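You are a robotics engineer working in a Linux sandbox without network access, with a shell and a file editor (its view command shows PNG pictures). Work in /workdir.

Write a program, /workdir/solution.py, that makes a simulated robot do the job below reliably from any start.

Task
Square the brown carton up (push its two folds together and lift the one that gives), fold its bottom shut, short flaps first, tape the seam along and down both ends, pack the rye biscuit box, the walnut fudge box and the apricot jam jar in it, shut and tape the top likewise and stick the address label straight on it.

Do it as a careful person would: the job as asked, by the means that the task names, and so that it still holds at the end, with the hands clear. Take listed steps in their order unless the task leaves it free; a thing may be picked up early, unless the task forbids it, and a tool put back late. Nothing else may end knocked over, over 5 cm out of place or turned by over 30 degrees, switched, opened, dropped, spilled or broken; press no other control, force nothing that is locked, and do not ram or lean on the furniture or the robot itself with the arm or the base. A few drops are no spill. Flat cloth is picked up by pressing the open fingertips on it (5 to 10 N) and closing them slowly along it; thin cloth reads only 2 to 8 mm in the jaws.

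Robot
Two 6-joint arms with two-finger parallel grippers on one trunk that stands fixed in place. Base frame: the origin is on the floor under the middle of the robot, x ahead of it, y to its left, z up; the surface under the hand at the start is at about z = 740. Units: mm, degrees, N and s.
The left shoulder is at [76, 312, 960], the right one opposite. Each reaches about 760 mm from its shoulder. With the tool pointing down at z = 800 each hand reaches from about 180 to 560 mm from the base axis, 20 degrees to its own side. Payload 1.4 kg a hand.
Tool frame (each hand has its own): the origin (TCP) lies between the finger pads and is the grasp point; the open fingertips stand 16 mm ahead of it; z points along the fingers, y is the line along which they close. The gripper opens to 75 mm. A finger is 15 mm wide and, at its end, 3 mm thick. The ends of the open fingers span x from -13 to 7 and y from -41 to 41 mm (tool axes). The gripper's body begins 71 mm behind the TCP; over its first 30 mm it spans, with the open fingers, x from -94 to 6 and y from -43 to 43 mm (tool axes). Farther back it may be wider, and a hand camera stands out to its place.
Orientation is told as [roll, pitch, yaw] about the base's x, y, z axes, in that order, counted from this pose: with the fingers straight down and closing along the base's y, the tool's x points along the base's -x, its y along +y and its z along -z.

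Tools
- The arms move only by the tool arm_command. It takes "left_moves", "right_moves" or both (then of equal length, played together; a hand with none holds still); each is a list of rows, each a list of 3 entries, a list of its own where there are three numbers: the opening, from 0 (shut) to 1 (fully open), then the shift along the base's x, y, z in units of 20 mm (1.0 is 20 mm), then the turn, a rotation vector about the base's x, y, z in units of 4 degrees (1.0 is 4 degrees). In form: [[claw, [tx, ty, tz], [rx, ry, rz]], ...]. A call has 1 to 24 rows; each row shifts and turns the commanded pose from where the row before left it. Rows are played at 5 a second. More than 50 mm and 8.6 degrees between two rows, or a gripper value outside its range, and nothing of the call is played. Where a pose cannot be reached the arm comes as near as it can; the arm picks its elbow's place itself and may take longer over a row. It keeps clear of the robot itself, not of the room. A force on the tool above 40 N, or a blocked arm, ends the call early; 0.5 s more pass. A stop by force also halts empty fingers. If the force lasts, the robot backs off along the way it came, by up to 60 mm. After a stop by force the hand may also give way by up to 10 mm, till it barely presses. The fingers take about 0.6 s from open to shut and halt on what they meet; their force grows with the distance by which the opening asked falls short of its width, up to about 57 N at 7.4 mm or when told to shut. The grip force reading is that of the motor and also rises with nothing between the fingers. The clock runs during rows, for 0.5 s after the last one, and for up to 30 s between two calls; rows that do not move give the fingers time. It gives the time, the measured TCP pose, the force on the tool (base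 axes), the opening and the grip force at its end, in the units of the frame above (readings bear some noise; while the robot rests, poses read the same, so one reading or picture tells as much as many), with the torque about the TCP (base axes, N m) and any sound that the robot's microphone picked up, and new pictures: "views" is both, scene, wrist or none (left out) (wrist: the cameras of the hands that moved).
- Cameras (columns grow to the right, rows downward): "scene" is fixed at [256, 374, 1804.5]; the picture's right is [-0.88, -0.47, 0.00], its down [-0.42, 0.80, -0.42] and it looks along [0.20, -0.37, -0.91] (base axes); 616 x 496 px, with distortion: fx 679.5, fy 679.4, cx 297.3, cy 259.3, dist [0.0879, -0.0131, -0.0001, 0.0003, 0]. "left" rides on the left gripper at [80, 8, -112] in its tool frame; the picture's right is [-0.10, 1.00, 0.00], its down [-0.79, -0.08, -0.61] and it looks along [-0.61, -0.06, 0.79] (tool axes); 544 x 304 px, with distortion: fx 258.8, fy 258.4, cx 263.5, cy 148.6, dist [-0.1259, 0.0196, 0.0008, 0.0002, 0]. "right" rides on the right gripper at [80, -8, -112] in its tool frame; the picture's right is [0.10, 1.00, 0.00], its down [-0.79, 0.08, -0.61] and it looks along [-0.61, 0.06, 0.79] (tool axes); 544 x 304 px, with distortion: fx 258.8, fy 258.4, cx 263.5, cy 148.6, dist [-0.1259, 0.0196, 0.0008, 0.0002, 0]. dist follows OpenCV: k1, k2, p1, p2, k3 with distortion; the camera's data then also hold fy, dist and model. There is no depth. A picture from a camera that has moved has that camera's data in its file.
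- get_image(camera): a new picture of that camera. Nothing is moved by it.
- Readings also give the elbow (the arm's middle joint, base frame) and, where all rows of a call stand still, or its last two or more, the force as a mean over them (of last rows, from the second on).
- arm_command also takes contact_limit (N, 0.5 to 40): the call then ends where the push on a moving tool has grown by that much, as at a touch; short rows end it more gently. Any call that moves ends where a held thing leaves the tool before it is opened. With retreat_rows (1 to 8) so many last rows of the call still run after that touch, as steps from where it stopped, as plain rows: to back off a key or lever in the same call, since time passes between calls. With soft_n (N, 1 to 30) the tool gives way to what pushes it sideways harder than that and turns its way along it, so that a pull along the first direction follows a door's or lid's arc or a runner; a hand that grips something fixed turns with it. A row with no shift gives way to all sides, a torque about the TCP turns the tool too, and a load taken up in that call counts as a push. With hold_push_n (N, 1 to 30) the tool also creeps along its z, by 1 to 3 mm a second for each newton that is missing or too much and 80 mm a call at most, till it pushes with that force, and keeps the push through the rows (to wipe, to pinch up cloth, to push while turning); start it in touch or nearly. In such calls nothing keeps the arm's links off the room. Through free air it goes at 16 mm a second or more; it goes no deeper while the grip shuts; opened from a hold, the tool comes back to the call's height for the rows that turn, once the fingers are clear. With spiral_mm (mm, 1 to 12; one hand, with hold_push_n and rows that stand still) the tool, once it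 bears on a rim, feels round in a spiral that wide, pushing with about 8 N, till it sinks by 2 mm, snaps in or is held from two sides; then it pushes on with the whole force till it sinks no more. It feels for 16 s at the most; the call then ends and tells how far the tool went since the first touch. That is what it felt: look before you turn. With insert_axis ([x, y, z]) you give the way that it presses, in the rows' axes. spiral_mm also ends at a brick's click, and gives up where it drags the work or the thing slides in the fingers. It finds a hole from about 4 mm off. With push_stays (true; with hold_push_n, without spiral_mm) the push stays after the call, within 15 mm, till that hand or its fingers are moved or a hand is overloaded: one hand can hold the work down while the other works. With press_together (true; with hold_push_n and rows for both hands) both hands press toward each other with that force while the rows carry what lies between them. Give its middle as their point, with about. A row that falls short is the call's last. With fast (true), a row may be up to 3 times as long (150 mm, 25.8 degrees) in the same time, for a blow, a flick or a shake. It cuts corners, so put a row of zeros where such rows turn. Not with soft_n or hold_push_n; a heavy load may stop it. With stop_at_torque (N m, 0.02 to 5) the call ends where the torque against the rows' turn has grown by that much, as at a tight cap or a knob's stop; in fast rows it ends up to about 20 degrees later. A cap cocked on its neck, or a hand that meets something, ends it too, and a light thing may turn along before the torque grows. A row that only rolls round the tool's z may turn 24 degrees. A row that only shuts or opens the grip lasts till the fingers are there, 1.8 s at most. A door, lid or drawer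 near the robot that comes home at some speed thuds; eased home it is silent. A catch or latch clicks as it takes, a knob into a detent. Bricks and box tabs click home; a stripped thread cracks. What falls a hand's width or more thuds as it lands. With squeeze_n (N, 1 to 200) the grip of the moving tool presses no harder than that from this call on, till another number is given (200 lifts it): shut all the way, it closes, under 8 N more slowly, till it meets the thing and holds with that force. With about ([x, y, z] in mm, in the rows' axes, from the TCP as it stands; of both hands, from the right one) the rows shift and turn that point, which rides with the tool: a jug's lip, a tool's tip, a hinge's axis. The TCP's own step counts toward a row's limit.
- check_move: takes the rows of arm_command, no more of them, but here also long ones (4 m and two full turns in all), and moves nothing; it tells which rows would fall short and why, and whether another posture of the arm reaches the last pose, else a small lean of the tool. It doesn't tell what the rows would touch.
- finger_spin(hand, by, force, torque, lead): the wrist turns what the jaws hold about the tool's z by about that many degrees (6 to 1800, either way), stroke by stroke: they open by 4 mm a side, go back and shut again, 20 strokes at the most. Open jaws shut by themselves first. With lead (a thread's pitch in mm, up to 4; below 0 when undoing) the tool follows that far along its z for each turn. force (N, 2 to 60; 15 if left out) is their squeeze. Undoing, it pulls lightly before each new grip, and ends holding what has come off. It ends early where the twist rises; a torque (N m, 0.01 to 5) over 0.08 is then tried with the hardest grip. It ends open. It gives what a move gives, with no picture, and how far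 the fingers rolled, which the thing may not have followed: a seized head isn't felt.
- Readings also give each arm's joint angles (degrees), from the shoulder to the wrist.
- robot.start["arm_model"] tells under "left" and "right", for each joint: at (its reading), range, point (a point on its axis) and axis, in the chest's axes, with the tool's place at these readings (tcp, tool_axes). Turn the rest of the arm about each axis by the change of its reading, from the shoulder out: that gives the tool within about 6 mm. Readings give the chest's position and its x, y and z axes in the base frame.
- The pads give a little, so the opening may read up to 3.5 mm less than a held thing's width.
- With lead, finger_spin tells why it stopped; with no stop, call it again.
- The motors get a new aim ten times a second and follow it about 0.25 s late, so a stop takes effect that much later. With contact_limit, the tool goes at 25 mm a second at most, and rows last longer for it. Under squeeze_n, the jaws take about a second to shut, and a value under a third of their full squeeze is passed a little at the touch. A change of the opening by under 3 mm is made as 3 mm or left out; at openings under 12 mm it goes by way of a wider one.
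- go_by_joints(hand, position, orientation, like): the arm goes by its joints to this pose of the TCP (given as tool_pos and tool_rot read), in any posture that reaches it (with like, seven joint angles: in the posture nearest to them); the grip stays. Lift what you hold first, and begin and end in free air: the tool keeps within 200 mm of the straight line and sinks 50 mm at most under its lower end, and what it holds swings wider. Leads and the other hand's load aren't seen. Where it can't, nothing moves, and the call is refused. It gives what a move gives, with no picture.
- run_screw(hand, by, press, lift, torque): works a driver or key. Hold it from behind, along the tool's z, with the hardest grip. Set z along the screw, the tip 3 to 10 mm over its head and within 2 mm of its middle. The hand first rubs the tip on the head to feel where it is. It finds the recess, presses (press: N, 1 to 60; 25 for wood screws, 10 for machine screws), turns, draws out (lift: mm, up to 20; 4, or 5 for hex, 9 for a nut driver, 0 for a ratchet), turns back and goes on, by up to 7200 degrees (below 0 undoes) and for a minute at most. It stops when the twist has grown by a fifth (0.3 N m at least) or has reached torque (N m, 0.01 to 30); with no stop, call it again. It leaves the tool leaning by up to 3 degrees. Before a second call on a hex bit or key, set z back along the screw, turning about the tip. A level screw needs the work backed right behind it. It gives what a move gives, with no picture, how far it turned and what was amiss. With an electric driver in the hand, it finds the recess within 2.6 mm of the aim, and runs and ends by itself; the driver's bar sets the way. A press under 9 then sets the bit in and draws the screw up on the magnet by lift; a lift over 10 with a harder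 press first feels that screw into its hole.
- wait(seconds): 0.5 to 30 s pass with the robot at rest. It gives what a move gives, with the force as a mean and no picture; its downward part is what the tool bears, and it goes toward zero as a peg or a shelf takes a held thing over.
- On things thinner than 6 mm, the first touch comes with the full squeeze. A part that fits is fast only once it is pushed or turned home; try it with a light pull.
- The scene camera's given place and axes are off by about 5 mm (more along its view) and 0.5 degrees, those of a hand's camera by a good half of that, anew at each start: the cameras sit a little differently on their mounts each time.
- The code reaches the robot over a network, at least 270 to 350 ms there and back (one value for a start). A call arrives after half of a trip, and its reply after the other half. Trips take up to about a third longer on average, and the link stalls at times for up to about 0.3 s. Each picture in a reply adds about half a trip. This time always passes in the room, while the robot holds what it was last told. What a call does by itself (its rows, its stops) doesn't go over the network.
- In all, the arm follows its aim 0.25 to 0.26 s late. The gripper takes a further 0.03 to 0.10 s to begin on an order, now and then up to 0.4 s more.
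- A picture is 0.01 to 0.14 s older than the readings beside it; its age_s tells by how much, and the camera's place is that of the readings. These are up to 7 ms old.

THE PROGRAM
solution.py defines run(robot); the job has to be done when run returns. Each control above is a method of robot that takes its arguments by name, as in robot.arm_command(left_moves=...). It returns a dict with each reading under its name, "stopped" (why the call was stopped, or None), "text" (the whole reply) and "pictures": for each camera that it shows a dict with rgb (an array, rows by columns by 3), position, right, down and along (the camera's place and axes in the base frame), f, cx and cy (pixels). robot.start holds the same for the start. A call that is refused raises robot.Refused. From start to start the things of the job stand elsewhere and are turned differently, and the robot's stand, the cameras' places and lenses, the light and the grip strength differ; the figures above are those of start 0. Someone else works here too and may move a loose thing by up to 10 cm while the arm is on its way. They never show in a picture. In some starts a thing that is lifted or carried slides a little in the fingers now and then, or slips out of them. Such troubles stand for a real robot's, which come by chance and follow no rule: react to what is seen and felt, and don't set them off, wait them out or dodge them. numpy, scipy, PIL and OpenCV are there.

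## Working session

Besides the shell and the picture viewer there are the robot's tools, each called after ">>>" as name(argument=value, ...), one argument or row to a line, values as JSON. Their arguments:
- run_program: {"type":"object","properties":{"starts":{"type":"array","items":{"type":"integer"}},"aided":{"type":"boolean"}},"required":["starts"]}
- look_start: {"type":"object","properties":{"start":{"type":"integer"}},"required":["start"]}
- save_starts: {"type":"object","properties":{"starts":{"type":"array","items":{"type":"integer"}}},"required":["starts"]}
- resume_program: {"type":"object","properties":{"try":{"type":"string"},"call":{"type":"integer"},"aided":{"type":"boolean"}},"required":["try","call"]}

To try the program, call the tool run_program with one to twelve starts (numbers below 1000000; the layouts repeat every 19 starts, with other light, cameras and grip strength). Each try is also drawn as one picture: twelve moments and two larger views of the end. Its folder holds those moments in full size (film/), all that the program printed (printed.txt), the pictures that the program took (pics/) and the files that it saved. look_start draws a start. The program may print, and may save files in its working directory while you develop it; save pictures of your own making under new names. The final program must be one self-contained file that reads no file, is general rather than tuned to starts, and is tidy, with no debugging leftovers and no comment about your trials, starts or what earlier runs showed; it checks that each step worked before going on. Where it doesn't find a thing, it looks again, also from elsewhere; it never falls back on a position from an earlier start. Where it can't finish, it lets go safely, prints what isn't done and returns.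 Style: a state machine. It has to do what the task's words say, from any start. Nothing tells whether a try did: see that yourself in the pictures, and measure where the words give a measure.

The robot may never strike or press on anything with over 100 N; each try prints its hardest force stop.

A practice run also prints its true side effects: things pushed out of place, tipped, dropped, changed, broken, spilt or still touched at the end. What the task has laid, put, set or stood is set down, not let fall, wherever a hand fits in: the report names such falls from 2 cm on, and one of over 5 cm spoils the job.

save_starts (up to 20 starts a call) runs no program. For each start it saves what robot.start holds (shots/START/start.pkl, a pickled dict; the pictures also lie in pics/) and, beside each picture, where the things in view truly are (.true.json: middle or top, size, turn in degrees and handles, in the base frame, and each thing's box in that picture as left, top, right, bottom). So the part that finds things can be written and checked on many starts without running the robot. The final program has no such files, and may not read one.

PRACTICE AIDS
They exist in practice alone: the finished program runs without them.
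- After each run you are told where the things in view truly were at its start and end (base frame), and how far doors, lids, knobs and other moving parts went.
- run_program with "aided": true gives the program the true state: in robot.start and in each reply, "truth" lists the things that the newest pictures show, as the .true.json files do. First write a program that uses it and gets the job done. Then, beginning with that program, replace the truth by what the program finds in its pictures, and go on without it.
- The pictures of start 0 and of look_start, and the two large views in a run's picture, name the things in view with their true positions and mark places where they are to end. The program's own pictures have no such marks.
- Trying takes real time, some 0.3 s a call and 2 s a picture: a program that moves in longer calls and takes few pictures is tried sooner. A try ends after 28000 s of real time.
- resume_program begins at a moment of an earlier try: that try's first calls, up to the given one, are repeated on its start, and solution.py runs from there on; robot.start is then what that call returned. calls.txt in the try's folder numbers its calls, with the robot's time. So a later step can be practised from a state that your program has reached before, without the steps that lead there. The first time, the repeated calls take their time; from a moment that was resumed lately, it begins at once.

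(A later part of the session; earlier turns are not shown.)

```bash
cd /workdir; cat src/b_eyes.py
```

```text
# ---------------------------------------------------------------- the cameras

# How much a pixel looks like each stuff, from its lightness, red over blue and purple over green,
# all as logarithms and counted from the table's.
STUFFS = {
    'card': lambda l, r, p: (ramp(r, .14, .28) * ramp(r, 1.25, 1) * ramp(p, -.42, -.26) * ramp(p, .45, .25)
                             * ramp(l, -2.4, -1.9)),
    'blue': lambda l, r, p: ramp(r, -.13, -.3) * ramp(l, -1.9, -1.5),
    'yellow': lambda l, r, p: ramp(r, .3, .55) * ramp(p, -.2, -.36),
    'gold': lambda l, r, p: ramp(r, .12, .3) * ramp(p, .1, -.05),
    'roll': lambda l, r, p: ramp(r, .45, .7) * ramp(p, .55, .3),
    'red': lambda l, r, p: ramp(r, .25, .45) * ramp(p, .25, .45),
    'dark': lambda l, r, p: ramp(l, -.35, -.6) * ramp(r, .12, 0),
    'white': lambda l, r, p: ramp(l, -.35, 0) * ramp(r, .22, .1),
}
EDGES = [(k, np.roll([0, i, j], k)) for k in range(3) for i in (1, -1) for j in (1, -1)]
FINGERTIPS = np.array([[7, 38.8, 16], [7, -38.8, 16]])
PLAN_STEP, PLAN_CORNER, PLAN_SHAPE = 4, vec(100, -760), (200, 380)


class View:
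    """A picture, its camera, and the arms' readings when it was taken."""

    def __init__(self, camera, picture, readings, white=None):
        self.camera, self.readings = camera, readings
        self.told = Pose(vec(*picture['position']), np.column_stack([picture[k] for k in ('right', 'down', 'along')]))
        self.eye, self.R = self.told[:2]
        self.K = np.array([[picture['f'], 0, picture['cx']],
                           [0, picture.get('fy', picture['f']), picture['cy']], [0, 0, 1.]])
        self.dist = vec(*picture.get('dist', [0] * 5))
        self.rgb = np.asarray(picture['rgb'])
        self.hands, self.hidden, self.maps = readings, [], {}
        self.smooth = cv2.GaussianBlur(self.rgb.astype(np.float32), (0, 0), .8) + 6
        red, green, blue = np.moveaxis(np.log(self.smooth), -1, 0)
        colour = np.stack([np.log(self.smooth.mean(2)), red - blue, red + blue - 2 * green], -1)
        self.white = self.table_colour(colour) if white is None else white
        self.colour = (colour - self.white).astype(np.float32)

    def table_colour(self, colour):
        grid = np.mgrid[200:700:8, -600:600:8].reshape(2, -1).T
        uv = self.project(np.column_stack([grid, np.full(len(grid), TABLE)]))
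        uv = uv[self.inside(uv)].astype(int)
        seen = colour[uv[:, 1], uv[:, 0]] if len(uv) > 300 else colour.reshape(-1, 3)
        light = seen[seen[:, 0] > np.percentile(seen[:, 0], 90) - .6]
        if (light[:, 0] < 5.52).mean() > .1:
            light = light[light[:, 0] < 5.52]
        return np.median(light[light[:, 1] < np.percentile(light[:, 1], 12) + .2], 0)

    def inside(self, uv, border=1):
        return ((uv > border) & (uv < vec(*self.rgb.shape[1::-1]) - 1 - border)).all(-1)

    def project(self, points):
        local = (points - self.eye) @ self.R
        x, y = np.moveaxis(local[..., :2] / np.maximum(local[..., 2:], 1e-3), -1, 0)
        k1, k2, p1, p2, k3 = self.dist
        r = np.minimum(x * x + y * y, 3)
        bent = np.stack([x * k + 2 * p1 * x * y + p2 * (r + 2 * x * x),
                         y * k + 2 * p2 * x * y + p1 * (r + 2 * y * y)], -1)
        return np.where((r < 3)[..., None], bent * np.diag(self.K)[:2] + self.K[:2, 2], -1e4)

    def rays(self, uv):
        flat = cv2.undistortPointsIter(uv.reshape(-1, 1, 2), self.K, self.dist, None, None, (3, 20, 1e-7))
        rays = np.column_stack([flat.reshape(-1, 2), np.ones(len(flat))]) @ self.R.T
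        return rays / norm(rays)[:, None]

    def like(self, stuff):
        if stuff not in self.maps:
            self.maps[stuff] = STUFFS[stuff](*np.moveaxis(self.colour, -1, 0)).astype(np.float32)
        return self.maps[stuff]

    @staticmethod
    def sample(image, uv):
        uv = uv.astype(np.float32)
        return cv2.remap(image, uv[..., 0], uv[..., 1], cv2.INTER_LINEAR, borderMode=cv2.BORDER_REPLICATE)

    def uncovered(self, blocks):
        """1 where the picture shows none of the blocks."""
        mask = np.ones(self.rgb.shape[:2], np.uint8)
        signs = np.array([(i, j, k) for i in (1, -1) for j in (1, -1) for k in (1, -1)])
        for b in blocks:
            local = (b.mid + (signs * b.half) @ b.axes.T - self.eye) @ self.R
            if local[:, 2].max() > 15:
                uv = local[:, :2] / np.maximum(local[:, 2:], 15) * np.diag(self.K)[:2] + self.K[:2, 2]
                cv2.fillConvexPoly(mask, cv2.convexHull(uv.astype(np.int32)), 0)
        return mask.astype(np.float32)

    def plan(self, image, height, covers=()):
        """The image as seen from straight above at that height, and where it is valid."""
        grid = np.moveaxis(np.indices(PLAN_SHAPE), 0, -1) * PLAN_STEP + PLAN_CORNER
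        uv = self.project(np.dstack([grid, np.full(PLAN_SHAPE, height)]))
        valid = self.inside(uv) * self.sample(self.uncovered(self.hidden + list(covers)), uv)
        return self.sample(image, uv), valid.astype(np.float32)

    def cast(self, rays, blocks):
        """The first block that each ray meets (-1 for none), how far off it is and its normal there."""
        mid, axes, half = stacked(blocks)
        origin = np.einsum('bi,bij->bj', self.eye - mid, axes)
        way = (rays @ axes.transpose(1, 0, 2).reshape(3, -1)).reshape(len(rays), -1, 3)
        way = np.where(np.abs(way) < 1e-9, 1e-9, way)
        near, far = -origin / way - half / np.abs(way), -origin / way + half / np.abs(way)
        depth = near.max(2)
        depth = np.where((depth < far.min(2)) & (depth > 0), depth, 1e9)
        first, each = depth.argmin(1), np.arange(len(rays))
        normal = axes[first, :, near[each, first].argmax(1)]
        return np.where(depth[each, first] < 1e9, first, -1), depth[each, first], normal

    def outline(self, blocks):
        """Samples on the edges that show: their block, place on it, outward normal and the stuff behind."""
        samples = []
        for i, b in enumerate(blocks):
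            scale = self.K[0, 0] / max(norm(b.mid - self.eye), 60)
            for k, middle in EDGES if b.stuff in STUFFS else ():
                count = min(int(2 * b.half[k] * scale / 7 + .5), 24)
                samples += [(i, k, *(middle + np.eye(3)[k] * ((2 * j + 1) / count - 1))) for j in range(count)]
        samples = np.array(samples).reshape(-1, 5)
        owner, along, place = samples[:, 0].astype(int), samples[:, 1].astype(int), samples[:, 2:]
        points = points_on(blocks, owner, place)
        uv, depth = self.project(points), norm(points - self.eye)
        tangent = self.project(points + stacked(blocks)[1][owner, :, along]) - uv
        keep = self.inside(uv, 3) & (norm(tangent) * depth / self.K[0, 0] > .3)
        owner, place, uv, depth, tangent = (a[keep] for a in (owner, place, uv, depth, tangent))
        if not len(owner):
            return owner, place, uv, owner
        normal = tangent[:, ::-1] * (1, -1) / norm(tangent)[:, None]
        everything = blocks + self.hidden
        (a, depth_a, face_a), (b, depth_b, face_b) = (
            self.cast(self.rays(uv + s * .25 * normal), everything) for s in (-1, 1))
        flip = depth_b < depth_a
        normal[flip] *= -1
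        a, b = np.where(flip, b, a), np.where(flip, a, b)
        stuffs = np.array([each.stuff for each in everything] + [''])
        mine = ((a == owner) | (b == owner)) & (np.abs(np.minimum(depth_a, depth_b) - depth) < 4)
        shows = (np.abs(depth_a - depth_b) > 3) | (np.abs((face_a * face_b).sum(1)) < .8) | (stuffs[a] != stuffs[b])
        keep = mine & shows & (stuffs[a] == stuffs[owner])
        return owner[keep], place[keep], normal[keep], stuffs[b][keep]

    def evidence(self, uv, normal, inner, outer, reach):
        """For each sample and half pixel along its normal: how much an edge of its kind shows there."""
        steps = np.arange(-reach - 3, reach + 3.1, .5)[None, :, None]
        tangent = normal[:, ::-1] * (1, -1)
        lines = [uv[:, None] + steps * normal[:, None] + k * tangent[:, None] for k in (-2, 0, 2)]

        def read(image):
            return sum(self.sample(image, line) for line in lines) / 3

        rgb = read(self.smooth)
        change = rgb[:, 8:-4] - rgb[:, 4:-8]
        red, green, blue = np.moveaxis(2 * change / (rgb[:, 8:-4] + rgb[:, 4:-8]), -1, 0)
        slope = np.sqrt((red + green + blue) ** 2 / 9 + 1.5 * (red - blue) ** 2 + .7 * (red + blue - 2 * green) ** 2)
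        steep = norm(change)
        peak = ramp(steep / (cv2.dilate(steep, np.ones((1, 7), np.uint8)) + 1e-6), .75, 1)
        edge = peak * slope ** 2 / (slope ** 2 + .11 ** 2)
        for stuff in set(inner):
            like = read(self.like(stuff))
            within, beyond = np.maximum(like[:, 1:-11], like[:, 3:-9]), like[:, 12:]
            fits = np.where((outer == stuff)[:, None], .6 * np.maximum(beyond, .4), 1 - .8 * beyond)
            edge = np.where((inner == stuff)[:, None], edge * within * fits, edge)
        return edge * self.inside(lines[1][:, 6:-6], 2)


def points_on(blocks, owner, place):
    mid, axes, half = stacked(blocks)
    return mid[owner] + np.einsum('nij,nj->ni', axes[owner], place * half[owner])


def fit_edges(view, model, mean, cov, random):
    """Fits the edges of model(x) to the picture, from many starts and from coarse to fine.

    Gives x, its covariance, and for each edge sample its block and whether it was found.
    """
    root, size = np.linalg.cholesky(cov), len(mean)
    best = np.zeros(size)
    for stage in range(3):
        x = mean + root @ best
        blocks = model(x)
        owner, place, normal, outer = view.outline(blocks)
        if not len(owner):
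            return mean, cov, owner, owner > 0
        uv = view.project(points_on(blocks, owner, place))
        nudged = [view.project(points_on(model(x + .01 * column), owner, place)) for column in root.T]
        slopes = np.clip(np.column_stack([((near - uv) * normal).sum(1) * 100 for near in nudged]), -99, 99)
        spread = np.percentile(norm(slopes), 80)
        reach = int(np.clip(spread * .6 / stage, 5, 14) if stage else np.clip(2.5 * spread, 6, 60))
        edge = view.evidence(uv, normal, np.array([b.stuff for b in blocks])[owner], outer, reach)
        steps, each = np.arange(-reach, reach + .1, .5), np.arange(len(owner))
        tries = best + np.vstack([np.zeros(size), random.normal(size=(40, size)) * (.2 / stage if stage else 1)])

        def under(table, shifts):
            column = np.clip(np.rint((shifts + reach) * 2).astype(int), 0, len(steps) - 1)
            return table[each, column] * (np.abs(shifts) <= reach)

        for blur in [s for s in (9, 6, 4, 4, 2.5, 2.5, 1.6, 1.6, 1, 1, 1) if s <= reach / 2.5]:
            mass, moment = (gaussian_filter1d(e, 2 * blur, mode='constant') * blur * 2.1 for e in (edge, edge * steps))
            shifts = (tries - best) @ slopes.T
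            near = under(mass, shifts)
            weight = near / (near + .3) / (2.5 * max(blur / 2, 1)) ** 2
            information = (slopes.T * weight[:, None]) @ slopes + np.eye(size)
            pull = (weight * (under(moment / (mass + 1e-6), shifts) - shifts)) @ slopes - tries
            tries = tries + np.linalg.solve(information, pull[..., None])[..., 0]
        near = under(mass, (tries - best) @ slopes.T)
        winner = np.argmax(np.log(np.minimum(near, 1) + .3).sum(1) / 3 - (tries ** 2).sum(1) / 2)
        best = tries[winner]
    return mean + root @ best, root @ np.linalg.inv(information[winner]) @ root.T, owner, near[winner] > .3


def looking(hand, eye, target, roll):
    """The tool pose that puts the hand's camera at eye and shows the target just past the fingertips."""
    side = SIDE[hand]
    camera = frame(vec(-.43, -.04 * side, .93), x=vec(-.1 * side, 1, 0))
    along = unit(target - eye)
    R = rot(along, roll) @ frame(along, x=np.cross(along, Z + .01 * X)) @ camera.T
    return Pose(eye - R @ vec(80, 8 * side, -112), R)


# ---------------------------------------------------------------- what is in the room

LONG, WIDE, FLAP = 101., 77., 75.  # from the carton's middle to its hinges; the flaps' length
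RIM = {'bottom': 922., 'top': 848.}  # height of the long hinges with that end up
GOODS = {'rye biscuit box': (115, 55, 40), 'walnut fudge box': (105, 52, 36), 'apricot jam jar': (54, 54, 50)}
RYE, FUDGE, JAR = GOODS
ROLLER = vec(141.5, -50.5, 0)  # from the middle of the gun
GUN = drum((38, 8, 2), 54, 49, 'roll') + [block((-83, -17, 0), (138, 21, 28), 'red')]
LABEL = vec(0, -30, 75)  # from the foot of the feeder
LEAFLET = [block((0, 76, 128), (430, 20, 305), 'white', rot(X, -27)), block((0, 115, 30), (430, 160, 60), 'white')]


def standing(blocks):
    return lambda x, y, yaw: moved(blocks, vec(x, y, TABLE), rot(Z, yaw))


def carton(skew, upper, lower):
    """Walls and flaps about the carton's middle, in the axes: near end, left side, up.

    The flaps come in the order near, far, left, right; None leaves them out.
    """
    across = vec(sin(skew), cos(skew), 0)
    blocks = []
    walls = ((X * LONG, across * WIDE, 4), (-X * LONG, across * WIDE, 4),
             (across * WIDE, X * LONG, 0), (-across * WIDE, X * LONG, 0))
    for i, (mid, half, lower_by) in enumerate(walls):
        out = np.cross(unit(half), Z)
        out *= np.sign(out @ mid)
        height = 53 - lower_by
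        blocks.append(sheet(mid - half - Z * height, 2 * half, Z * 2 * height))
        for up, angles in ((Z, upper), (-Z, lower)):
            if angles is not None:
                along = half - unit(half) * 2
                blocks.append(sheet(mid - along + up * height, 2 * along,
                                    FLAP * (up * cos(angles[i]) - out * sin(angles[i]))))
    return blocks


def flat_carton():
    blocks = []
    for mid, height, tilt, length, width in ((0, 1.8, 0, 202, 106), (175, 4.3, 2, 152, 98),
                                             (-24.5, 8, 2, 152, 98), (149, 10.8, 0, 202, 106)):
        for size in ((length, width, 3.5), (length - 6, width + 2 * FLAP + 1.5, 3.5)):
            blocks.append(block((mid, 0, height), size, 'card', rot(Y, -tilt)))
    return blocks


def seam_axes(seam):
    return np.column_stack([heading(seam), heading(seam - 90), Z])


def lying_carton(x, y, yaw, angle, flap):
    axes = np.column_stack([heading(yaw + 180), Z, heading(yaw - 90)])
    middle = vec(x, y, TABLE + 1) + axes @ vec(-cos(angle), sin(angle), 0) * WIDE
    return moved(carton(angle - 90, (0, 0, flap, 0), (0, 0, 0, 0)), middle, axes)


def upright_carton(end):
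    legs = (0, 0, 0, 0) if end == 'bottom' else None
    return lambda x, y, seam, skew, *flaps: moved(
        carton(skew, flaps, legs), vec(x, y, RIM[end] - 53), seam_axes(seam))


MODELS = {
    'flat carton': standing(flat_carton()),
    'lying carton': lying_carton,
    'bottom': upright_carton('bottom'),
    'top': upright_carton('top'),
    RYE: standing([block((0, 0, 19.7), (113.5, 53.5, 39.4), 'blue')]),
    FUDGE: standing([block((0, 0, 17.7), (103.5, 50.5, 35.4), 'yellow')]),
    JAR: standing(drum((0, 0, 44.5), 25.5, 10, 'gold') + drum((0, 0, 19), 24.5, 38, 'other')),
    'feeder': standing([block((0, 4, 37), (119, 109, 74), 'dark'), block(LABEL, (70, 105, .4), 'white')]),
    'gun': standing(moved(GUN, Z * 29, np.eye(3))),
}
# For the search from above: the least score, the turns to try, and patches
# (stuff, height, middle, size, weight of the rim round it).
PATTERNS = {
    'flat carton': (.5, range(-140, -39, 5), [('card', 10, (75, 0), (350, 256), 1)]),
    'leaflet': (.52, range(-126, -53, 3), [('card', 42, (102, 21), (88, 58), 1), ('card', 46, (-98, 24), (84, 58), 1),
                                           ('card', 130, (-45, 66), (80, 56), .5)]),
    'feeder': (.38, range(-140, -39, 10), [('dark', 65, (0, 4), (120, 110), .5), ('white', 75, (0, -20), (64, 80), 1)]),
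    'gun': (.38, range(-60, 91, 6), [('roll', 45, (38, 8), (96, 96), .5), ('red', 56, (38, 8), (52, 52), .5),
                                     ('red', 35, (-83, -17), (139, 24), .5)]),
    RYE: (.36, range(-180, 0, 10), [('blue', 30, (30, 0), (58, 60), .3), ('blue', 30, (-30, 0), (58, 60), .3),
                                    ('white', 40, (0, 0), (90, 36), .3)]),
    FUDGE: (.3, range(-180, 0, 10), [('yellow', 28, (27, 0), (54, 57), .3), ('yellow', 28, (-27, 0), (54, 57), .3),
                                     ('white', 36, (0, 0), (82, 34), .3)]),
    JAR: (.45, [0], [('gold', 48, (0, 0), (46, 46), 1.5), ('yellow', 48, (0, 0), (42, 42), 1.5)]),
}



def search(view, name, covers=()):
    """The places at which the picture looks most like that thing, best first."""
    least, yaws, patches = PATTERNS[name]
    plans = [view.plan(view.like(stuff), TABLE + height, covers) for stuff, height, *_ in patches]
    half = int(max(norm(np.abs(mid) + vec(*size) / 2) for *_, mid, size, _ in patches) / PLAN_STEP) + 8
    grid = np.moveaxis(np.mgrid[-half:half + 1, -half:half + 1], 0, -1) * PLAN_STEP
    scores = []
    for yaw in yaws:
        score = 1
        for (like, valid), (*_, mid, size, rim_weight) in zip(plans, patches):
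            out = (np.abs(grid @ rot(Z, yaw)[:2, :2] - mid) - vec(*size) / 2).max(-1)
            within, rim = out < 0, (out > 5) & (out < 20)
            kernel = within / within.sum() - rim_weight * rim / rim.sum()
            match = cv2.filter2D(like * valid, -1, kernel.astype(np.float32), borderType=cv2.BORDER_CONSTANT)
            score = score * np.maximum(match, 0) ** (1 / len(patches))
        scores.append(score)
    best, which = np.max(scores, 0), np.argmax(scores, 0)
    places = []
    for _ in range(3):
        i, j = np.unravel_index(best.argmax(), best.shape)
        if best[i, j] > least:
            places.append(vec(*(PLAN_CORNER + vec(i, j) * PLAN_STEP), yaws[which[i, j]]))
        cv2.circle(best, (int(j), int(i)), 14, 0, -1)
    return places


def search_outline(view, model, state, covers):
    """The state, shifted and turned to where the model's outline covers the most card."""
    height = np.mean([b.mid[2] for b in model(*state)])
    like, valid = view.plan(view.like('card'), height, covers)
    here = np.rint((state[:2] - PLAN_CORNER) / PLAN_STEP).astype(int)
    best = (0, state)
    for by in range(-32, 33, 8):
        turned = state + by * np.eye(len(state))[2]
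        within = 1 - view.plan(view.uncovered(model(*turned)), height)[0]
        within = cv2.getRectSubPix(within, (161, 161), (float(here[1]), float(here[0])))
        kernel = within - .5 * cv2.dilate(within, np.ones((11, 11)))
        match = cv2.filter2D((2 * like - 1) * valid, -1, kernel, borderType=cv2.BORDER_CONSTANT)
        match = cv2.getRectSubPix(match, (65, 65), (float(here[1]), float(here[0]))) * (1 - abs(by) / 800)
        if match.max() > best[0]:
            turned[:2] += (vec(*np.unravel_index(match.argmax(), match.shape)) - 32) * PLAN_STEP
            best = (match.max(), turned)
    return best[1]


class World:
    """One Gaussian belief about the errors of the cameras and joints and about where the things are."""

    def __init__(self, arms):
        self.arms = arms
        self.random = np.random.default_rng(0)
        self.mean, self.cov, self.slots = np.zeros(0), np.zeros((0, 0)), {}
        self.things, self.fixed, self.whites = [], [], {}
        self.put('scene', np.zeros(6), (5, 5, 8, .5, .5, .5))
        for hand in HANDS:
            self.put(hand, (0, .6, -.7, 1.2, 0, 0), (1, .35, .5, 1, 1.6, 3.5))
            self.put(hand + ' camera', np.zeros(6), (2.5, 2.5, 4, .3, .3, .3))

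    def __getitem__(self, name):
        return self.mean[self.slots[name]]

    def spread(self, name):
        return np.sqrt(np.diag(self.cov)[self.slots[name]])

    def put(self, name, value, spread):
        if name not in self.slots:
            self.slots[name] = np.arange(len(value)) + len(self.mean)
            self.mean, self.cov = np.pad(self.mean, (0, len(value))), np.pad(self.cov, (0, len(value)))
        slot = self.slots[name]
        self.mean[slot] = value
        self.cov[slot, :] = self.cov[:, slot] = 0
        self.cov[slot, slot] = np.square(spread)
        if name in MODELS and name not in self.things:
            self.things.append(name)

    def loosen(self, name, spread):
        slot = self.slots[name]
        self.cov[slot, slot] += np.square(spread)

    def forget(self, *names):
        self.things = [name for name in self.things if name not in names]

    def blocks(self, *but):
        return self.fixed + [b for name in self.things if name not in but for b in MODELS[name](*self[name])]

    def shoot(self, camera):
        picture = self.arms.robot.get_image(camera=camera)['pictures'][camera]
        return View(camera, picture, {hand: self.arms.reading(hand) for hand in HANDS})

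    def aim(self, view):
        """Sets the view's camera right; gives how its shift and turn depend on the belief."""
        camera, slopes = view.camera, np.zeros((6, len(self.mean)))
        view.hands = {hand: offset_pose(hand, reading, self[hand])._replace(grip=reading.grip)
                      for hand, reading in view.readings.items()}
        view.hidden = [b for hand in HANDS if hand != camera for b in arm_blocks(hand, view.hands[hand], 14)]
        view.eye, view.R = view.told[:2]
        mount = camera
        if camera in HANDS:
            mount, read, true = camera + ' camera', view.readings[camera], view.hands[camera]
            change = true.R @ read.R.T
            view.eye, view.R = true.p + change @ (view.eye - read.p), change @ view.R
            view.hidden += arm_blocks(camera, true, 6)[:11]
            points, axes = (part[0] for part in chain(camera, solve(camera, true.p, true.R)[0])[2:])
            slopes[:, self.slots[camera]] = np.vstack([np.radians(np.cross(axes, view.eye - points)).T, axes.T])
        slopes[:, self.slots[mount]] = np.kron(np.eye(2), view.R)
        view.eye, view.R = view.eye + view.R @ self[mount][:3], view.R @ turn(self[mount][3:])
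        return slopes

    def update(self, slopes, cov, change, cov_after):
        gain = self.cov @ slopes.T @ np.linalg.inv(cov)
        self.mean = self.mean + gain @ change
        self.cov = self.cov - gain @ (cov - cov_after) @ gain.T

    def observe(self, view, names, trial=False, model=None):
        """Refines the belief by the things' edges; gives for each how many were found, and of how many."""
        slopes = np.vstack([self.aim(view)] + [np.eye(len(self.mean))[self.slots[name]] for name in names])
        view.hidden += self.blocks(*names)
        mean = np.concatenate([np.zeros(6)] + [self[name] for name in names])
        play = (.5, .02) if view.camera == 'scene' else (.8, .25)
        cov = slopes @ self.cov @ slopes.T + np.diag(np.r_[np.repeat(play, 3) ** 2, np.full(len(mean) - 6, 1e-6)])
        cuts = np.cumsum([6] + [len(self.slots[name]) for name in names])

        def parts(x):
            return [(model or MODELS[name])(*x[a:b]) for name, a, b in zip(names, cuts, cuts[1:])]

        def seen(x):
            back = turn(-x[3:6])
            return moved(sum(parts(x), []), view.eye - back @ (view.eye + x[:3]), back)

        x, cov_after, owner, found = fit_edges(view, seen, mean, cov, self.random)
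        if not trial:
            self.update(slopes, cov, x - mean, cov_after)
        whose = np.repeat(np.arange(len(names)), [len(part) for part in parts(x)])[owner]
        return {name: (int(found[whose == i].sum()), int((whose == i).sum())) for i, name in enumerate(names)}

    def locate(self, view, name, spread=(10, 10, 6)):
        """Looks for a thing where it was and wherever it seems to be; tells whether it was found."""
        self.aim(view)
        known = name in self.things
        before = (self.mean.copy(), self.cov.copy())
        places = [self[name]] if known else []
        if name in PATTERNS:
            places += search(view, name, self.blocks(name))
        else:
            places.append(search_outline(view, MODELS[name], self[name], self.blocks(name)))
        best = (4, None)
        for place in places:
            self.put(name, place, spread)
            found, count = self.observe(view, [name], trial=True)[name]
            if found > .3 * count and found > best[0] * 1.1:
                best = (found, place)
        if best[1] is not None:
            self.put(name, best[1], spread)
            self.observe(view, [name])
        elif known:
            self.mean, self.cov = before
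        else:
            self.forget(name)
        return best[1] is not None

    def touch_table(self, hand):
        """Refines the belief by the fact that the hand's lowest fingertip is on the table."""
        reading = self.arms.reading(hand)
        q = solve(hand, reading.p, reading.R)[0] + self[hand]
        p, R, points, axes = (part[0] for part in chain(hand, q))
        tip = p + R @ tip_corner(R, -Z, reading.grip)
        slopes = np.zeros((1, len(self.mean)))
        slopes[0, self.slots[hand]] = np.radians(np.cross(axes, tip - points)[:, 2])
        self.update(slopes, slopes @ self.cov @ slopes.T + .6, vec(TABLE - tip[2]), np.zeros((1, 1)))

    def measure_fingertips(self, hand, views):
        """Finds how the camera sits on the hand from where the open fingertips show."""
        view, slot = views[0], self.slots[hand + ' camera']
        lightest = np.max([v.colour[..., 0] for v in views], 0)
        for tip in FINGERTIPS:
            slopes = self.aim(view)
            slopes[:, self.slots[hand]] = 0
            point = view.hands[hand].p + view.hands[hand].R @ tip
            uv = view.project(point)
            u, v = np.rint(uv).astype(int) - 16
            window = np.exp(lightest[v:v + 32, u:u + 32])
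            low, high = np.percentile(window, (3, 70))
            dark = window < (low + high) / 2
            rows = np.nonzero(dark.sum(1) >= 2)[0]
            if high < 1.6 * low or not 0 < rows[0] < 28:
                continue
            shown = vec(u + np.nonzero(dark[rows[0] + 1])[0].mean(), v + rows[0])
            motions = np.vstack([-np.eye(3), -np.radians(np.cross(np.eye(3), point - view.eye))])
            slopes = (view.project(point + motions) - uv).T @ slopes
            cov = slopes @ self.cov @ slopes.T + .7 * np.eye(2)
            self.update(slopes, cov, shown - uv, np.zeros((2, 2)))

    def settle(self):
        """Hands the joints' offsets to the arms, and takes the cameras as known from now on."""
        for name in ['scene', *HANDS, *(hand + ' camera' for hand in HANDS)]:
            self.put(name, self[name], 1e-3)
        self.arms.offsets = {hand: self[hand] for hand in HANDS}
```

```bash
cd /workdir; cat src/c_poses.py; cat src/d_job.py
```

```text
# ---------------------------------------------------------------- how the hands meet the carton

def touching(hand, point, R, force, grip=0, tip=None):
    """The pose that puts a point of the fingertips on that point and pushes there."""
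    pose = Pose(point - R @ (tip_corner(R, force, grip) if tip is None else tip), R, grip)
    return pushing(hand, pose, (force, point))


def gun_grip(roller, axes, grip=0):
    """The right hand on the handle of the gun, with the hand's camera over the roll."""
    return Pose(roller + axes @ vec(-175, 33.5, -5), axes @ np.diag([1., -1, -1]) @ rot(Y, 8), grip)


def gun_balls():
    """Balls that cover the gun, in the axes of the hand that holds it."""
    parts = ([(x, 33.5, 0, 17) for x in range(-283, -155, 20)] + [(0, 0, z, 14) for z in (-16, 0, 16)]
             + [(-103.5 + 36 * cos(t), 58.5 + 36 * sin(t), z, 21) for t in range(0, 360, 45) for z in (-10, 10)]
             + [(-30, 21, z, 16) for z in (-14, 14)])
    grip = gun_grip(np.zeros(3), np.eye(3))
    return [(*((part[:3] - grip.p) @ grip.R), part[3]) for part in parts]


class Sleeve:
    """The carton while it lies: u runs from its left fold to the right one, v away from the robot."""

    def __init__(self, x, y, yaw, along=0, lean=0, pitches=(0, 0)):
        self.u, self.v = heading(yaw), heading(yaw + 90)
        self.origin = vec(x, y, TABLE) + self.v * along
        self.R = {hand: rot(self.u, pitch) @ rot(self.v, roll) @ rot(Z, yaw + 90) @ DOWN
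                  for hand, roll, pitch in zip(HANDS, (-lean, 24), pitches)}

    def finger(self, hand, u, z, force=0):
        """The left hand is shut; the right one is half open and works with its outer finger."""
        R, opening = self.R[hand], 0 if hand == 'left' else 44
        tip = vec(np.interp(R[2, 0], (-.1, .1), (7, -13)), -opening / 2, 16)
        push = (SIDE[hand] * self.u - .15 * Z * (hand == 'left')) * force
        return touching(hand, self.origin + self.u * u + Z * z, R, push, opening / OPENING, tip)

    def beside(self, z):
        return {'left': self.finger('left', -115, z), 'right': self.finger('right', 265, z)}

    def squeezed(self, angle, force):
        """Both folds pushed together while the right one rises."""
        return {'left': self.finger('left', -102 + .15 * force, 2, force),
                'right': self.finger('right', 102 + 150 * cos(angle) - .15 * force,
                                     3 + 150 * sin(angle) - .2 * max(angle - 20, 0), force)}

    def astride(self, angle, shift, press=0):
        """The right hand's fingers on both sides of the raised fold."""
        u = shift + 103 + (150 - 12 / sin(angle)) * cos(angle)
        return self.finger('right', u, 150 * sin(angle) - 7 - press)

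    def opened(self, angle, shift):
        return {'left': self.finger('left', shift - 103, 7), 'right': self.astride(angle, shift)}


def flap_pinch(hinge, azimuth, angle, grip=0, reach=52):
    """The right hand on a flap that leans toward it, at that angle over the level."""
    along = heading(azimuth, angle)
    return Pose(hinge - along * reach, frame(along, x=heading(azimuth - 90)), grip)


def scooping(hinge, azimuth, angle):
    """The way on which the right hand's lower finger gets under a level flap."""
    pinch = flap_pinch(hinge, azimuth, angle, .85)
    lower = pinch.R[:, 2] * 16 - heading(azimuth, angle - 90) * pinch.grip * OPENING / 2
    return [pinch._replace(p=hinge - heading(azimuth) * out + Z * z - lower)
            for out, z in ((92, 35), (92, -14), (66, -24))] + [pinch]


def crease(angle, reach):
    """The force that holds a flap at that angle."""
    return np.interp(angle, (0, 12, 100), (0, 340, 420)) / reach


class Rim:
    """The upright carton's upper end: s runs along the seam to the near end, o to the left, z up from the hinges."""

    def __init__(self, end, x, y, seam, skew=0):
        self.end, self.seam, self.skew = end, seam, skew
        self.middle, self.axes = vec(x, y, RIM[end]), seam_axes(seam)
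        self.a, self.d = self.axes[:, 0], self.axes[:, 1]

    def at(self, s, o, z):
        return self.middle + self.axes @ vec(s, o, z)

    def way(self, s, o, z):
        return self.axes @ vec(s, o, z)

    def flap(self, name, angle, reach, along, gap):
        """A point on the outer face of a flap, and the direction that folds it."""
        across = self.way(sin(self.skew), cos(self.skew), 0)
        sign = 1 if name in ('near', 'left') else -1
        if name in ('near', 'far'):
            hinge, out = self.at(sign * LONG, 0, -4) + across * along, sign * np.cross(Z, across)
        else:
            hinge, out = self.at(along, 0, 0) + sign * WIDE * across, sign * self.d
        normal = out * cos(angle) + Z * sin(angle)
        return hinge + (Z * cos(angle) - out * sin(angle)) * reach + normal * gap, -normal

    def from_near(self, dip, roll=0):
        return rot(self.a, roll) @ frame(heading(self.seam + 180, dip), y=self.d)

    def from_right(self, dip, roll=0):
        return rot(self.d, roll) @ frame(heading(self.seam - 90, dip), y=self.a)

    def tipped(self, tilt, last_angle, lift=0):
        """The right hand on the left flap while the carton is tilted on the lower edge of its right side."""
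        hinge = self.at(0, 154 * sin(tilt) - 181 * cos(tilt) - WIDE, 181 * sin(tilt) + 154 * cos(tilt) - 182 + lift)
        return flap_pinch(hinge, self.seam - 90, np.interp(tilt, (55, 90), (70, last_angle)))

    def spreading(self, out, z, force=0):
        """Both hands inside, bearing outward on the long flaps."""
        left, right, half = self.from_near(58, 18), self.from_right(52), WIDE * cos(self.skew) + out
        return {'left': touching('left', self.at(15, half, z), left, self.d * force, 0, vec(-3, 11, -12)),
                'right': touching('right', self.at(15, -half, z), right, -self.d * force, 0, vec(7, 0, -12))}

    def on_near(self, angle, gap=0, reach=None, effort=1):
        reach = reach or np.interp(angle, (50, 90), (61, 50))
        point, way = self.flap('near', angle, reach, np.interp(angle, (45, 80), (-5, 16)), gap)
        R = self.from_near(np.interp(angle, (15, 45, 85), (22, 32, 44)), np.interp(angle, (30, 80), (0, 6)))
        return touching('left', point, R, way * (crease(angle, reach) * effort + .01))

    def on_far(self, angle, gap=0):
        point, way = self.flap('far', angle, 60, np.interp(angle, (35, 70), (-5, -32)), gap)
        R = self.from_right(np.interp(angle, (0, 40, 90), (42, 50, 67)), np.interp(angle, (0, 60), (12, 20)))
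        return touching('right', point, R, way * crease(angle, 60), 1, vec(7, -37.5, 16))

    def fork(self, z, roll=0, force=(0, 0, 0)):
        """The right hand's open fingers, one on each short flap."""
        R = self.from_right(70, roll)
        return pushing('right', Pose(self.at(-38.5, -36, z) - R @ vec(7, -38.5, 16), R, 1),
                       (self.way(*force), self.at(0, -36, z)))

    def pinch_left(self, angle, grip=0, back=0, lower=3, dip=None):
        """The left hand's fingers round the near edge of the left flap."""
        bend = rot(self.a, -angle)
        R = bend @ self.from_near(dip or (30 if self.end == 'top' else 22))
        hinge = self.at(88 + WIDE * sin(self.skew), WIDE * cos(self.skew), -lower)
        return Pose(hinge + bend @ Z * 54 - R[:, 2] * back, R, grip)

    def on_left(self, angle, gap=0, effort=0, force=(0, 0, 0)):
        point, way = self.flap('left', angle, 60, 66, gap)
        push = way * crease(angle, 60) * effort + self.way(*force)
        return touching('left', point, self.from_near(45, 14), push, 0, vec(7, 0, 16))

    def on_right(self, angle, gap=0, effort=0, force=(0, 0, 0)):
        point, way = self.flap('right', angle, 60, np.interp(angle, (20, 45, 70, 90), (48, 35, 12, 0)), gap)
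        R = self.from_right(np.interp(angle, (15, 45, 90), (18, 32, 52)), 15)
        push = way * crease(angle, 60) * effort + self.way(*force)
        return touching('right', point, R, push, 0, tip_corner(R, way))

    def holding(self, z, force=0, o=0, grip=.8):
        """The left hand's open fingers, one on each long flap."""
        return touching('left', self.at(80, o, z), self.from_near(52), -Z * force, grip, vec(7, 0, 16))

    def holding_aside(self, z, force=0):
        """The left hand on the taped part of the left flap, leaning out of the gun's way."""
        R = frame(self.way(-.7, -.8, -1), x=self.a)
        return touching('left', self.at(20, 55, z), R, -Z * (force + .01))

    def taping(self, s, z, lean, along=0, up=0, o=0):
        """The gun's roller at that place, its handle leaning toward the near end."""
        roller, x = self.at(s, o, z), -self.a * sin(lean) - Z * cos(lean)
        axes = np.column_stack([x, np.cross(x, self.d), -self.d])
        return pushing('right', gun_grip(roller, axes),
                       (self.way(along, 0, up), roller), (Z * 4.5, roller + axes @ vec(-120, 45, 0)))

    def between(self, s, z, gap=0, force=0, weight=0):
        """A fingertip of each hand on the long walls, so that the carton can swing between them."""
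        axes = {'left': frame(self.way(-.58, -.66, -.48), y=self.way(0, 1, -.6)),
                'right': frame(self.way(.3, .8, -.5), y=self.a)}
        return {hand: touching(hand, self.at(s, SIDE[hand] * (WIDE + 2 + gap), z - self.middle[2]), R,
                               -SIDE[hand] * self.d * force + Z * weight, 0, tip_corner(R, -SIDE[hand] * self.d))
                for hand, R in axes.items()}

    def inside(self, s, o, z, dip, tilt=0):
        """The left hand over or in the carton, leaning so that its fingers point to the left."""
        return Pose(self.at(s, o, z - self.middle[2]), self.from_near(dip, -tilt))


# ---------------------------------------------------------------- the job

THINGS = ('flat carton', 'feeder', 'gun', RYE, FUDGE, JAR)
UNKNOWN = [block((400, 0, 780), (600, 1400, 80)), block((700, 0, 900), (300, 900, 400))]
# Where a hand's camera looks from and at, counted from the things on its side, and the roll of its wrist.
VIEWS = (((60, 60, 330), (0, 50, 0), 0), ((-130, 110, 300), (20, 0, 0), 80), ((90, -110, 280), (0, 0, 0), -50),
         ((-60, -100, 300), (0, 40, 0), -90), ((30, 90, 260), (-20, -90, 0), 60), ((110, 20, 250), (-20, -20, 0), 0))
# The roller's place along the seam and over it, the gun's lean, and its push along the seam and upward.
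TAPE_START = ((-116, -50, 12, 10), (-116, -25, 12, 6, 2), (-116, 0, 12, 5, 2), (-112, 25, 10, 2, 1),
              (-95, 28, 8, 2), (-85, 15, 6, 2, -6), (-50, 14, 5, 2, -8), (-15, 14, 5, 2, -8))
TAPE_END = ((20, 14, 15, 1, -7), (55, 14, 30, 1, -7), (85, 14, 45, 1, -6), (104, 14, 55, 0, -3),
            (132, -5, 59), (132, -30, 59), (116, -35, 59, -4), (116, -62, 59, -5))
TAPE_CUT = ((117, -60, 48, -3), (118, -58, 38, -3), (120, -56, 30, -3))


def best_of(choices, score):
    return max(choices, key=score)


class Job:
    def __init__(self, robot):
        self.arms = Arms(robot)
        self.world = World(self.arms)
        self.state, self.end, self.tries = 'survey', 'bottom', Counter()
        self.scene = View('scene', robot.start['pictures']['scene'], {})
        self.parks, self.leaflet, self.place, self.settled = {}, None, None, False

    def run(self):
        while self.state != 'done':
            self.step()

    def step(self):
        self.state = getattr(self, self.state)()

    # ------------------------------------------------------------ moving and looking

    def travel(self, hand, pose, *but, **options):
        self.arms.travel(hand, pose, self.world.blocks(*but), **options)

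    def choose_park(self, hand):
        """A place at the side from which the arm hides little from the scene camera."""
        side = SIDE[hand]
        rays = np.array([(x, y, TABLE) for x in range(250, 700, 50) for y in range(-450, 451, 50)]) - self.scene.eye
        parks = [Pose(vec(x, y * side, 955), rot(Z, yaw * side) @ DOWN, 1)
                 for x, y, yaw in ((270, 520, 45), (200, 560, 60), (110, 580, 80), (20, 580, 98))]
        return min(parks, key=lambda park: (self.scene.cast(rays, arm_blocks(hand, park, 10))[0] >= 0).sum())

    def park(self, *hands):
        for hand in hands:
            if norm(self.arms.goal(hand).p - self.parks[hand].p) > 30:
                self.travel(hand, self.parks[hand])

    def viewpoint(self, hand, eye, target, wrist=0, grip=1):
        """A free pose that shows the target from about there, with the wrist rolled about as asked."""
        best, blocks = (-np.inf, None), self.world.blocks()
        for share in (0, .2, .4, .7):
            poses = [looking(hand, eye + (vec(380, 260 * SIDE[hand], 1050) - eye) * share, target, roll)
                     for roll in range(0, 360, 15)]
            q, spare = map(np.array, zip(*(solve(hand, pose.p, pose.R) for pose in poses)))
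            free = (spare > 3) & (self.arms.clearance(hand, q, grip, blocks).min(1) > 25)
            score = np.where(free, -np.abs(q[:, 5] - wrist) - 75 * share, -np.inf)
            if score.max() > best[0]:
                best = (score.max(), poses[score.argmax()]._replace(grip=grip))
        return best[1]

    def view_from(self, hand, eye, target, wrist=0):
        pose = self.viewpoint(hand, eye, target, wrist)
        if pose is not None:
            self.travel(hand, pose)
        return self.world.shoot(hand)

    def look(self, name, spread, views):
        """Finds a thing again that has shifted by about the spread; tells whether its edges show there."""
        world = self.world
        before = world[name]
        world.loosen(name, spread)
        found, count = np.sum([world.observe(view, [name])[name] for view in views], 0)
        if found > .3 * count:
            return True
        world.put(name, before, spread)
        for first in views:
            if world.locate(first, name, spread):
                found, count = np.sum([world.observe(view, [name])[name] for view in views], 0)
                if found > .3 * count:
                    return True
                world.put(name, before, spread)
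        return False

    def shots(self, *cameras):
        return [self.world.shoot(camera) for camera in cameras]

    def rim(self):
        return Rim(self.end, *self.world[self.end][:4])

    # ------------------------------------------------------------ survey

    def search_view(self, view):
        world = self.world
        known = list(world.things)
        if known:
            world.observe(view, known)
        for name in THINGS:
            if name not in known:
                world.locate(view, name, (20, 20, 8))
        world.aim(view)
        if self.leaflet is None:
            self.leaflet = next(iter(search(view, 'leaflet')), None)
        world.fixed = UNKNOWN[1:] if self.leaflet is None else standing(LEAFLET)(*self.leaflet)

    def survey(self):
        """Finds the things, and the errors of the joints and cameras from how the views disagree."""
        world = self.world
        self.parks = {hand: self.choose_park(hand) for hand in HANDS}
        world.fixed = UNKNOWN
        self.park(*HANDS)
        world.fixed = []
        self.search_view(world.shoot('scene'))
        for hand, away in (('left', vec(0, 170, 0)), ('right', vec(50, -320, 0))):
            middle = vec(*(world['flat carton'][:2] if 'flat carton' in world.things else (400, 80)), TABLE) + away
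            mirror, fixed = vec(1, SIDE[hand], 1), world.fixed
            world.fixed = fixed + UNKNOWN[:1]
            views = [self.view_from(hand, middle + mirror * eye, middle + mirror * aim, wrist)
                     for eye, aim, wrist in VIEWS]
            self.park(hand)
            world.fixed = fixed
            world.measure_fingertips(hand, views)
            for view in views:
                self.search_view(view)
        if self.leaflet is None:
            self.search_view(self.view_from('right', vec(330, -80, 1080), vec(650, 30, 820)))
            self.park('right')
        missing = [name for name in THINGS if name not in world.things] + ['leaflet'] * (self.leaflet is None)
        if missing:
            raise Trouble('not found: ' + ', '.join(missing))
        self.arms.offsets = {hand: world[hand] for hand in HANDS}
        return 'square'

    # ------------------------------------------------------------ squaring up and standing up

    def plan_sleeve(self):
        """How the hands are to lean at the folds, and how far the carton is to shift while it opens."""
        place, blocks = self.world['flat carton'], self.world.blocks('flat carton')
        shift = np.clip(place[1] + 60, 0, 150)

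        def spare(hand, sleeve):
            steps = [sleeve.beside(2), sleeve.squeezed(2, 12), sleeve.squeezed(45, 3), sleeve.opened(90, shift),
                     {'right': sleeve.astride(135, shift, 8)}]
            return room([{hand: step[hand]} for step in steps if hand in step], blocks, enough=16)

        plans = []
        for along in (-15, 0, -32, 16, 32):
            left = max((spare('left', Sleeve(*place, along, lean, (pitch, 0))) - abs(pitch) / 10 + (lean - 33) / 6,
                        lean, pitch) for lean in (33, 24, 15) for pitch in (0, 12, 24, -12))
            right = max((spare('right', Sleeve(*place, along, 0, (0, pitch))) - abs(pitch) / 10, pitch)
                        for pitch in (0, 10, 20, 30, -10, -20))
            plans.append((min(left[0], right[0]) - abs(along + 10) / 15, along, left[1], (left[2], right[1])))
        return max(plans)[1:], shift

    def feel_table(self, sleeve):
        """Sets the fingertips on the table beside the folds, and learns its height from that."""
        arms, hands = self.arms, list(HANDS)
        for z in range(-3, -24, -5):
            heights = {hand: arms.pose(hand).p[2] for hand in hands}
            arms.move(**{hand: sleeve.beside(z)[hand] for hand in hands}, step=8)
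            for hand in list(hands):
                if heights[hand] - arms.pose(hand).p[2] < 2.5:
                    self.world.touch_table(hand)
                    hands.remove(hand)
            if not hands:
                break
        self.world.settle()
        self.settled = True

    def square(self):
        """Pushes the folds together, lifts the right one and bends the walls over so that they stay up."""
        arms, world = self.arms, self.world
        stance, shift = self.plan_sleeve()
        sleeve = Sleeve(*world['flat carton'], *stance)
        for hand, pose in sleeve.beside(70).items():
            self.travel(hand, pose)
        before = world['flat carton']
        if not self.look('flat carton', (2, 2, .5), self.shots('scene', *HANDS)):
            raise Trouble('the flat carton is not to be seen')
        if norm(world['flat carton'] - before) > 10:
            return 'square'
        arms.together([sleeve.beside(14)], step=15, learn=.8)
        if not self.settled:
            self.feel_table(sleeve)
        sleeve = Sleeve(*world['flat carton'], *stance)
        arms.together([sleeve.beside(4)] + [sleeve.squeezed(*step) for step in (
            (2, 0), (2, 10), (5, 12), (10, 12), (15, 10), (22, 6), (30, 4), (45, 3))], step=7, swing=3)
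        arms.together([sleeve.opened(angle, shift * (angle - 48) / 42) for angle in range(48, 91, 6)], step=8)
        arms.move(right=[sleeve.astride(100, shift), sleeve.astride(100, shift, 8)], step=6)
        x, y, yaw = world['flat carton']
        x, y = vec(x, y) + sleeve.u[:2] * shift
        world.forget('flat carton')
        world.put('lying carton', (x, y, yaw, 100, 0), (1, 1, 1, 1, 1))
        arms.move(left=[sleeve.finger('left', shift - 150, 25), sleeve.finger('left', shift - 190, 90)], step=15)
        self.park('left')
        arms.move(right=[sleeve.astride(angle, shift, 8) for angle in range(100, 136, 5)], step=8)
        arms.move(right=[sleeve.astride(angle, shift, np.interp(angle, (90, 135), (-7, 2)))
                         for angle in range(135, 69, -5)] + [sleeve.astride(70, shift, -60)], step=9)
        world.put('lying carton', (x, y, yaw, 79, 0), (1, 1, 1, 1, 1))
        return 'stand_up'

    def work_steps(self, rim):
        """The poses at which folding and taping that end come nearest to limits: without the gun, and with it."""
        folding = [rim.spreading(40, 64, 4), {'left': rim.on_near(0, 25), 'right': rim.on_far(0, 22)},
                   {'left': rim.on_near(97), 'right': rim.on_far(90)}, {'left': rim.pinch_left(-8, .6, 50)},
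                   {'left': rim.pinch_left(70), 'right': rim.on_right(-12, 25)},
                   {'left': rim.on_left(90, force=(0, 0, -20)), 'right': rim.on_right(45, effort=1)}]
        taping = [{'left': rim.holding(2, 18), 'right': rim.taping(-140, -50, 12)}]
        taping += [{'left': rim.holding_aside(3, 14), 'right': rim.taping(*step)}
                   for step in TAPE_END[2::2] + TAPE_END[-1:] + TAPE_CUT[-1:]]
        return folding, taping

    def choose_place(self, end):
        """Where on the table the carton leaves the arms the most room with that end up."""
        blocks = self.world.blocks('lying carton', 'bottom', 'top')
        table_edge = self.leaflet[0] - 375

        def spare(place):
            rim = Rim(end, *place)
            feet = np.array([rim.at(s, o, 760 - RIM[end]) for s in (-105, -50, 0, 50, 105) for o in (-80, 0, 80)])
            least = min(distances(feet, blocks).min() - 6, rim.at(60, -45, 0)[0] - table_edge)
            if least > -5:
                folding, taping = self.work_steps(rim)
                least = min(least, room(taping, blocks, gun_balls()))
                least = min(least, room(folding, blocks) + 5)
            return least - norm(vec(*place) - (430, 25, 149)) / 40

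        place = max(product((400, 425, 450), (-10, 20, 50), (144, 150, 156)), key=spare)
        for by in ((12, 15, 3), (6, 8, 1.5)):
            place = max([place] + [place + sign * step for step in np.diag(by) for sign in (1, -1)], key=spare)
        return vec(*place)

    def stand_up(self):
        """Takes the carton by its upper bottom flap and stands it on its top flaps."""
        arms, world = self.arms, self.world
        x, y, yaw, _, _ = world['lying carton']
        middle = vec(x, y, 820)
        views = [self.view_from('right', middle + rot(Z, yaw + 90) @ vec(-190, -130, 220), middle)]
        if not self.look('lying carton', (10, 10, 4, 8, 3), self.shots('scene') + views):
            raise Trouble('the carton is not to be seen')
        x, y, yaw, angle, _ = world['lying carton']
        azimuth = yaw + 90
        hinge = vec(x, y, TABLE + 1) + heading(yaw) * WIDE * cos(angle) - heading(azimuth) * 53 + Z * 154 * sin(angle)
        blocks = world.blocks('lying carton')
        self.place = self.choose_place('bottom')
        rim = Rim('bottom', *self.place)
        dip = max((45, 52, 59, 66), key=lambda dip: room(
            [{'right': pose} for pose in scooping(hinge, azimuth, dip)], blocks, enough=10) - dip / 10)
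        last = max((78, 70, 62, 54), key=lambda last: min(slack('right', rim.tipped(95, last)), 6) + last / 20)
        way = scooping(hinge, azimuth, dip)
        self.travel('right', way[0])
        arms.move(right=way[1:], step=10)
        arms.move(right=[way[-1]._replace(grip=grip) for grip in (.5, .25, 0, 0, 0)])
        if not 1 < arms.gap('right') < 8:
            raise Trouble('the flap is not in the fingers')
        ahead = heading(azimuth)
        arms.move(right=[flap_pinch(hinge + ahead * 25 + Z * 57, azimuth, 62),
                         flap_pinch(hinge + ahead * 40 + Z * 115, azimuth, 70)], step=15, swing=4)
        arms.move(right=rim.tipped(55, last, 28), step=15, swing=4, learn=.7)
        world.forget('lying carton')
        arms.move(right=[rim.tipped(tilt, last, lift) for tilt, lift in (
            (55, 4), (65, 3), (75, 2), (85, -1), (90, -7))], step=8, learn=0)
        arms.jaws('right', .6)
        arms.shift('right', -arms.goal('right').R[:, 2] * 55, step=15)
        world.put('bottom', (*self.place, angle - 90, 0, 0, (90 - last) * .4 - 4, 0), 1)
        return 'place_carton'

    def view_carton(self, spread):
        """Looks at the upright carton from the scene camera and with both hands."""
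        rim = self.rim()
        target = rim.at(0, 0, -10)
        views = [self.view_from('right', rim.at(-40, -260, 170), target),
                 self.view_from('left', rim.at(230, 170, 170), target)]
        if not self.look(self.end, spread, self.shots('scene') + views):
            raise Trouble('the carton is not to be seen')

    def place_carton(self):
        """Draws the carton by its left flap to the place that was chosen."""
        arms, world = self.arms, self.world
        self.view_carton((14, 14, 5, 4, 3, 3, 8, 3))
        state = world[self.end]
        off = state[:3] - self.place
        if norm(off[:2]) < 10 and abs(off[2]) < 2.5 or self.tries['drawn', self.end] >= 3:
            return 'fold_short'
        self.tries['drawn', self.end] += 1
        rim, goal = self.rim(), Rim(self.end, *self.place, state[3])
        self.travel('left', rim.pinch_left(state[6], .6, 55, dip=40))
        arms.move(left=rim.pinch_left(state[6], .6, lower=0, dip=40), step=10, learn=.7)
        arms.move(left=rim.pinch_left(state[6], 0, lower=0, dip=40), rest=3)
        arms.move(left=goal.pinch_left(0, lower=0, dip=40), step=8, swing=2.5, learn=1)
        arms.move(left=goal.pinch_left(0, lower=0, dip=40))
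        arms.jaws('left', .5)
        arms.move(left=goal.pinch_left(0, .5, 55, dip=40), step=15)
        world.put(self.end, (*self.place, *state[3:6], min(state[6], 3), state[7]), 1)
        return 'place_carton'

    def fold_short(self):
        return 'done'
```

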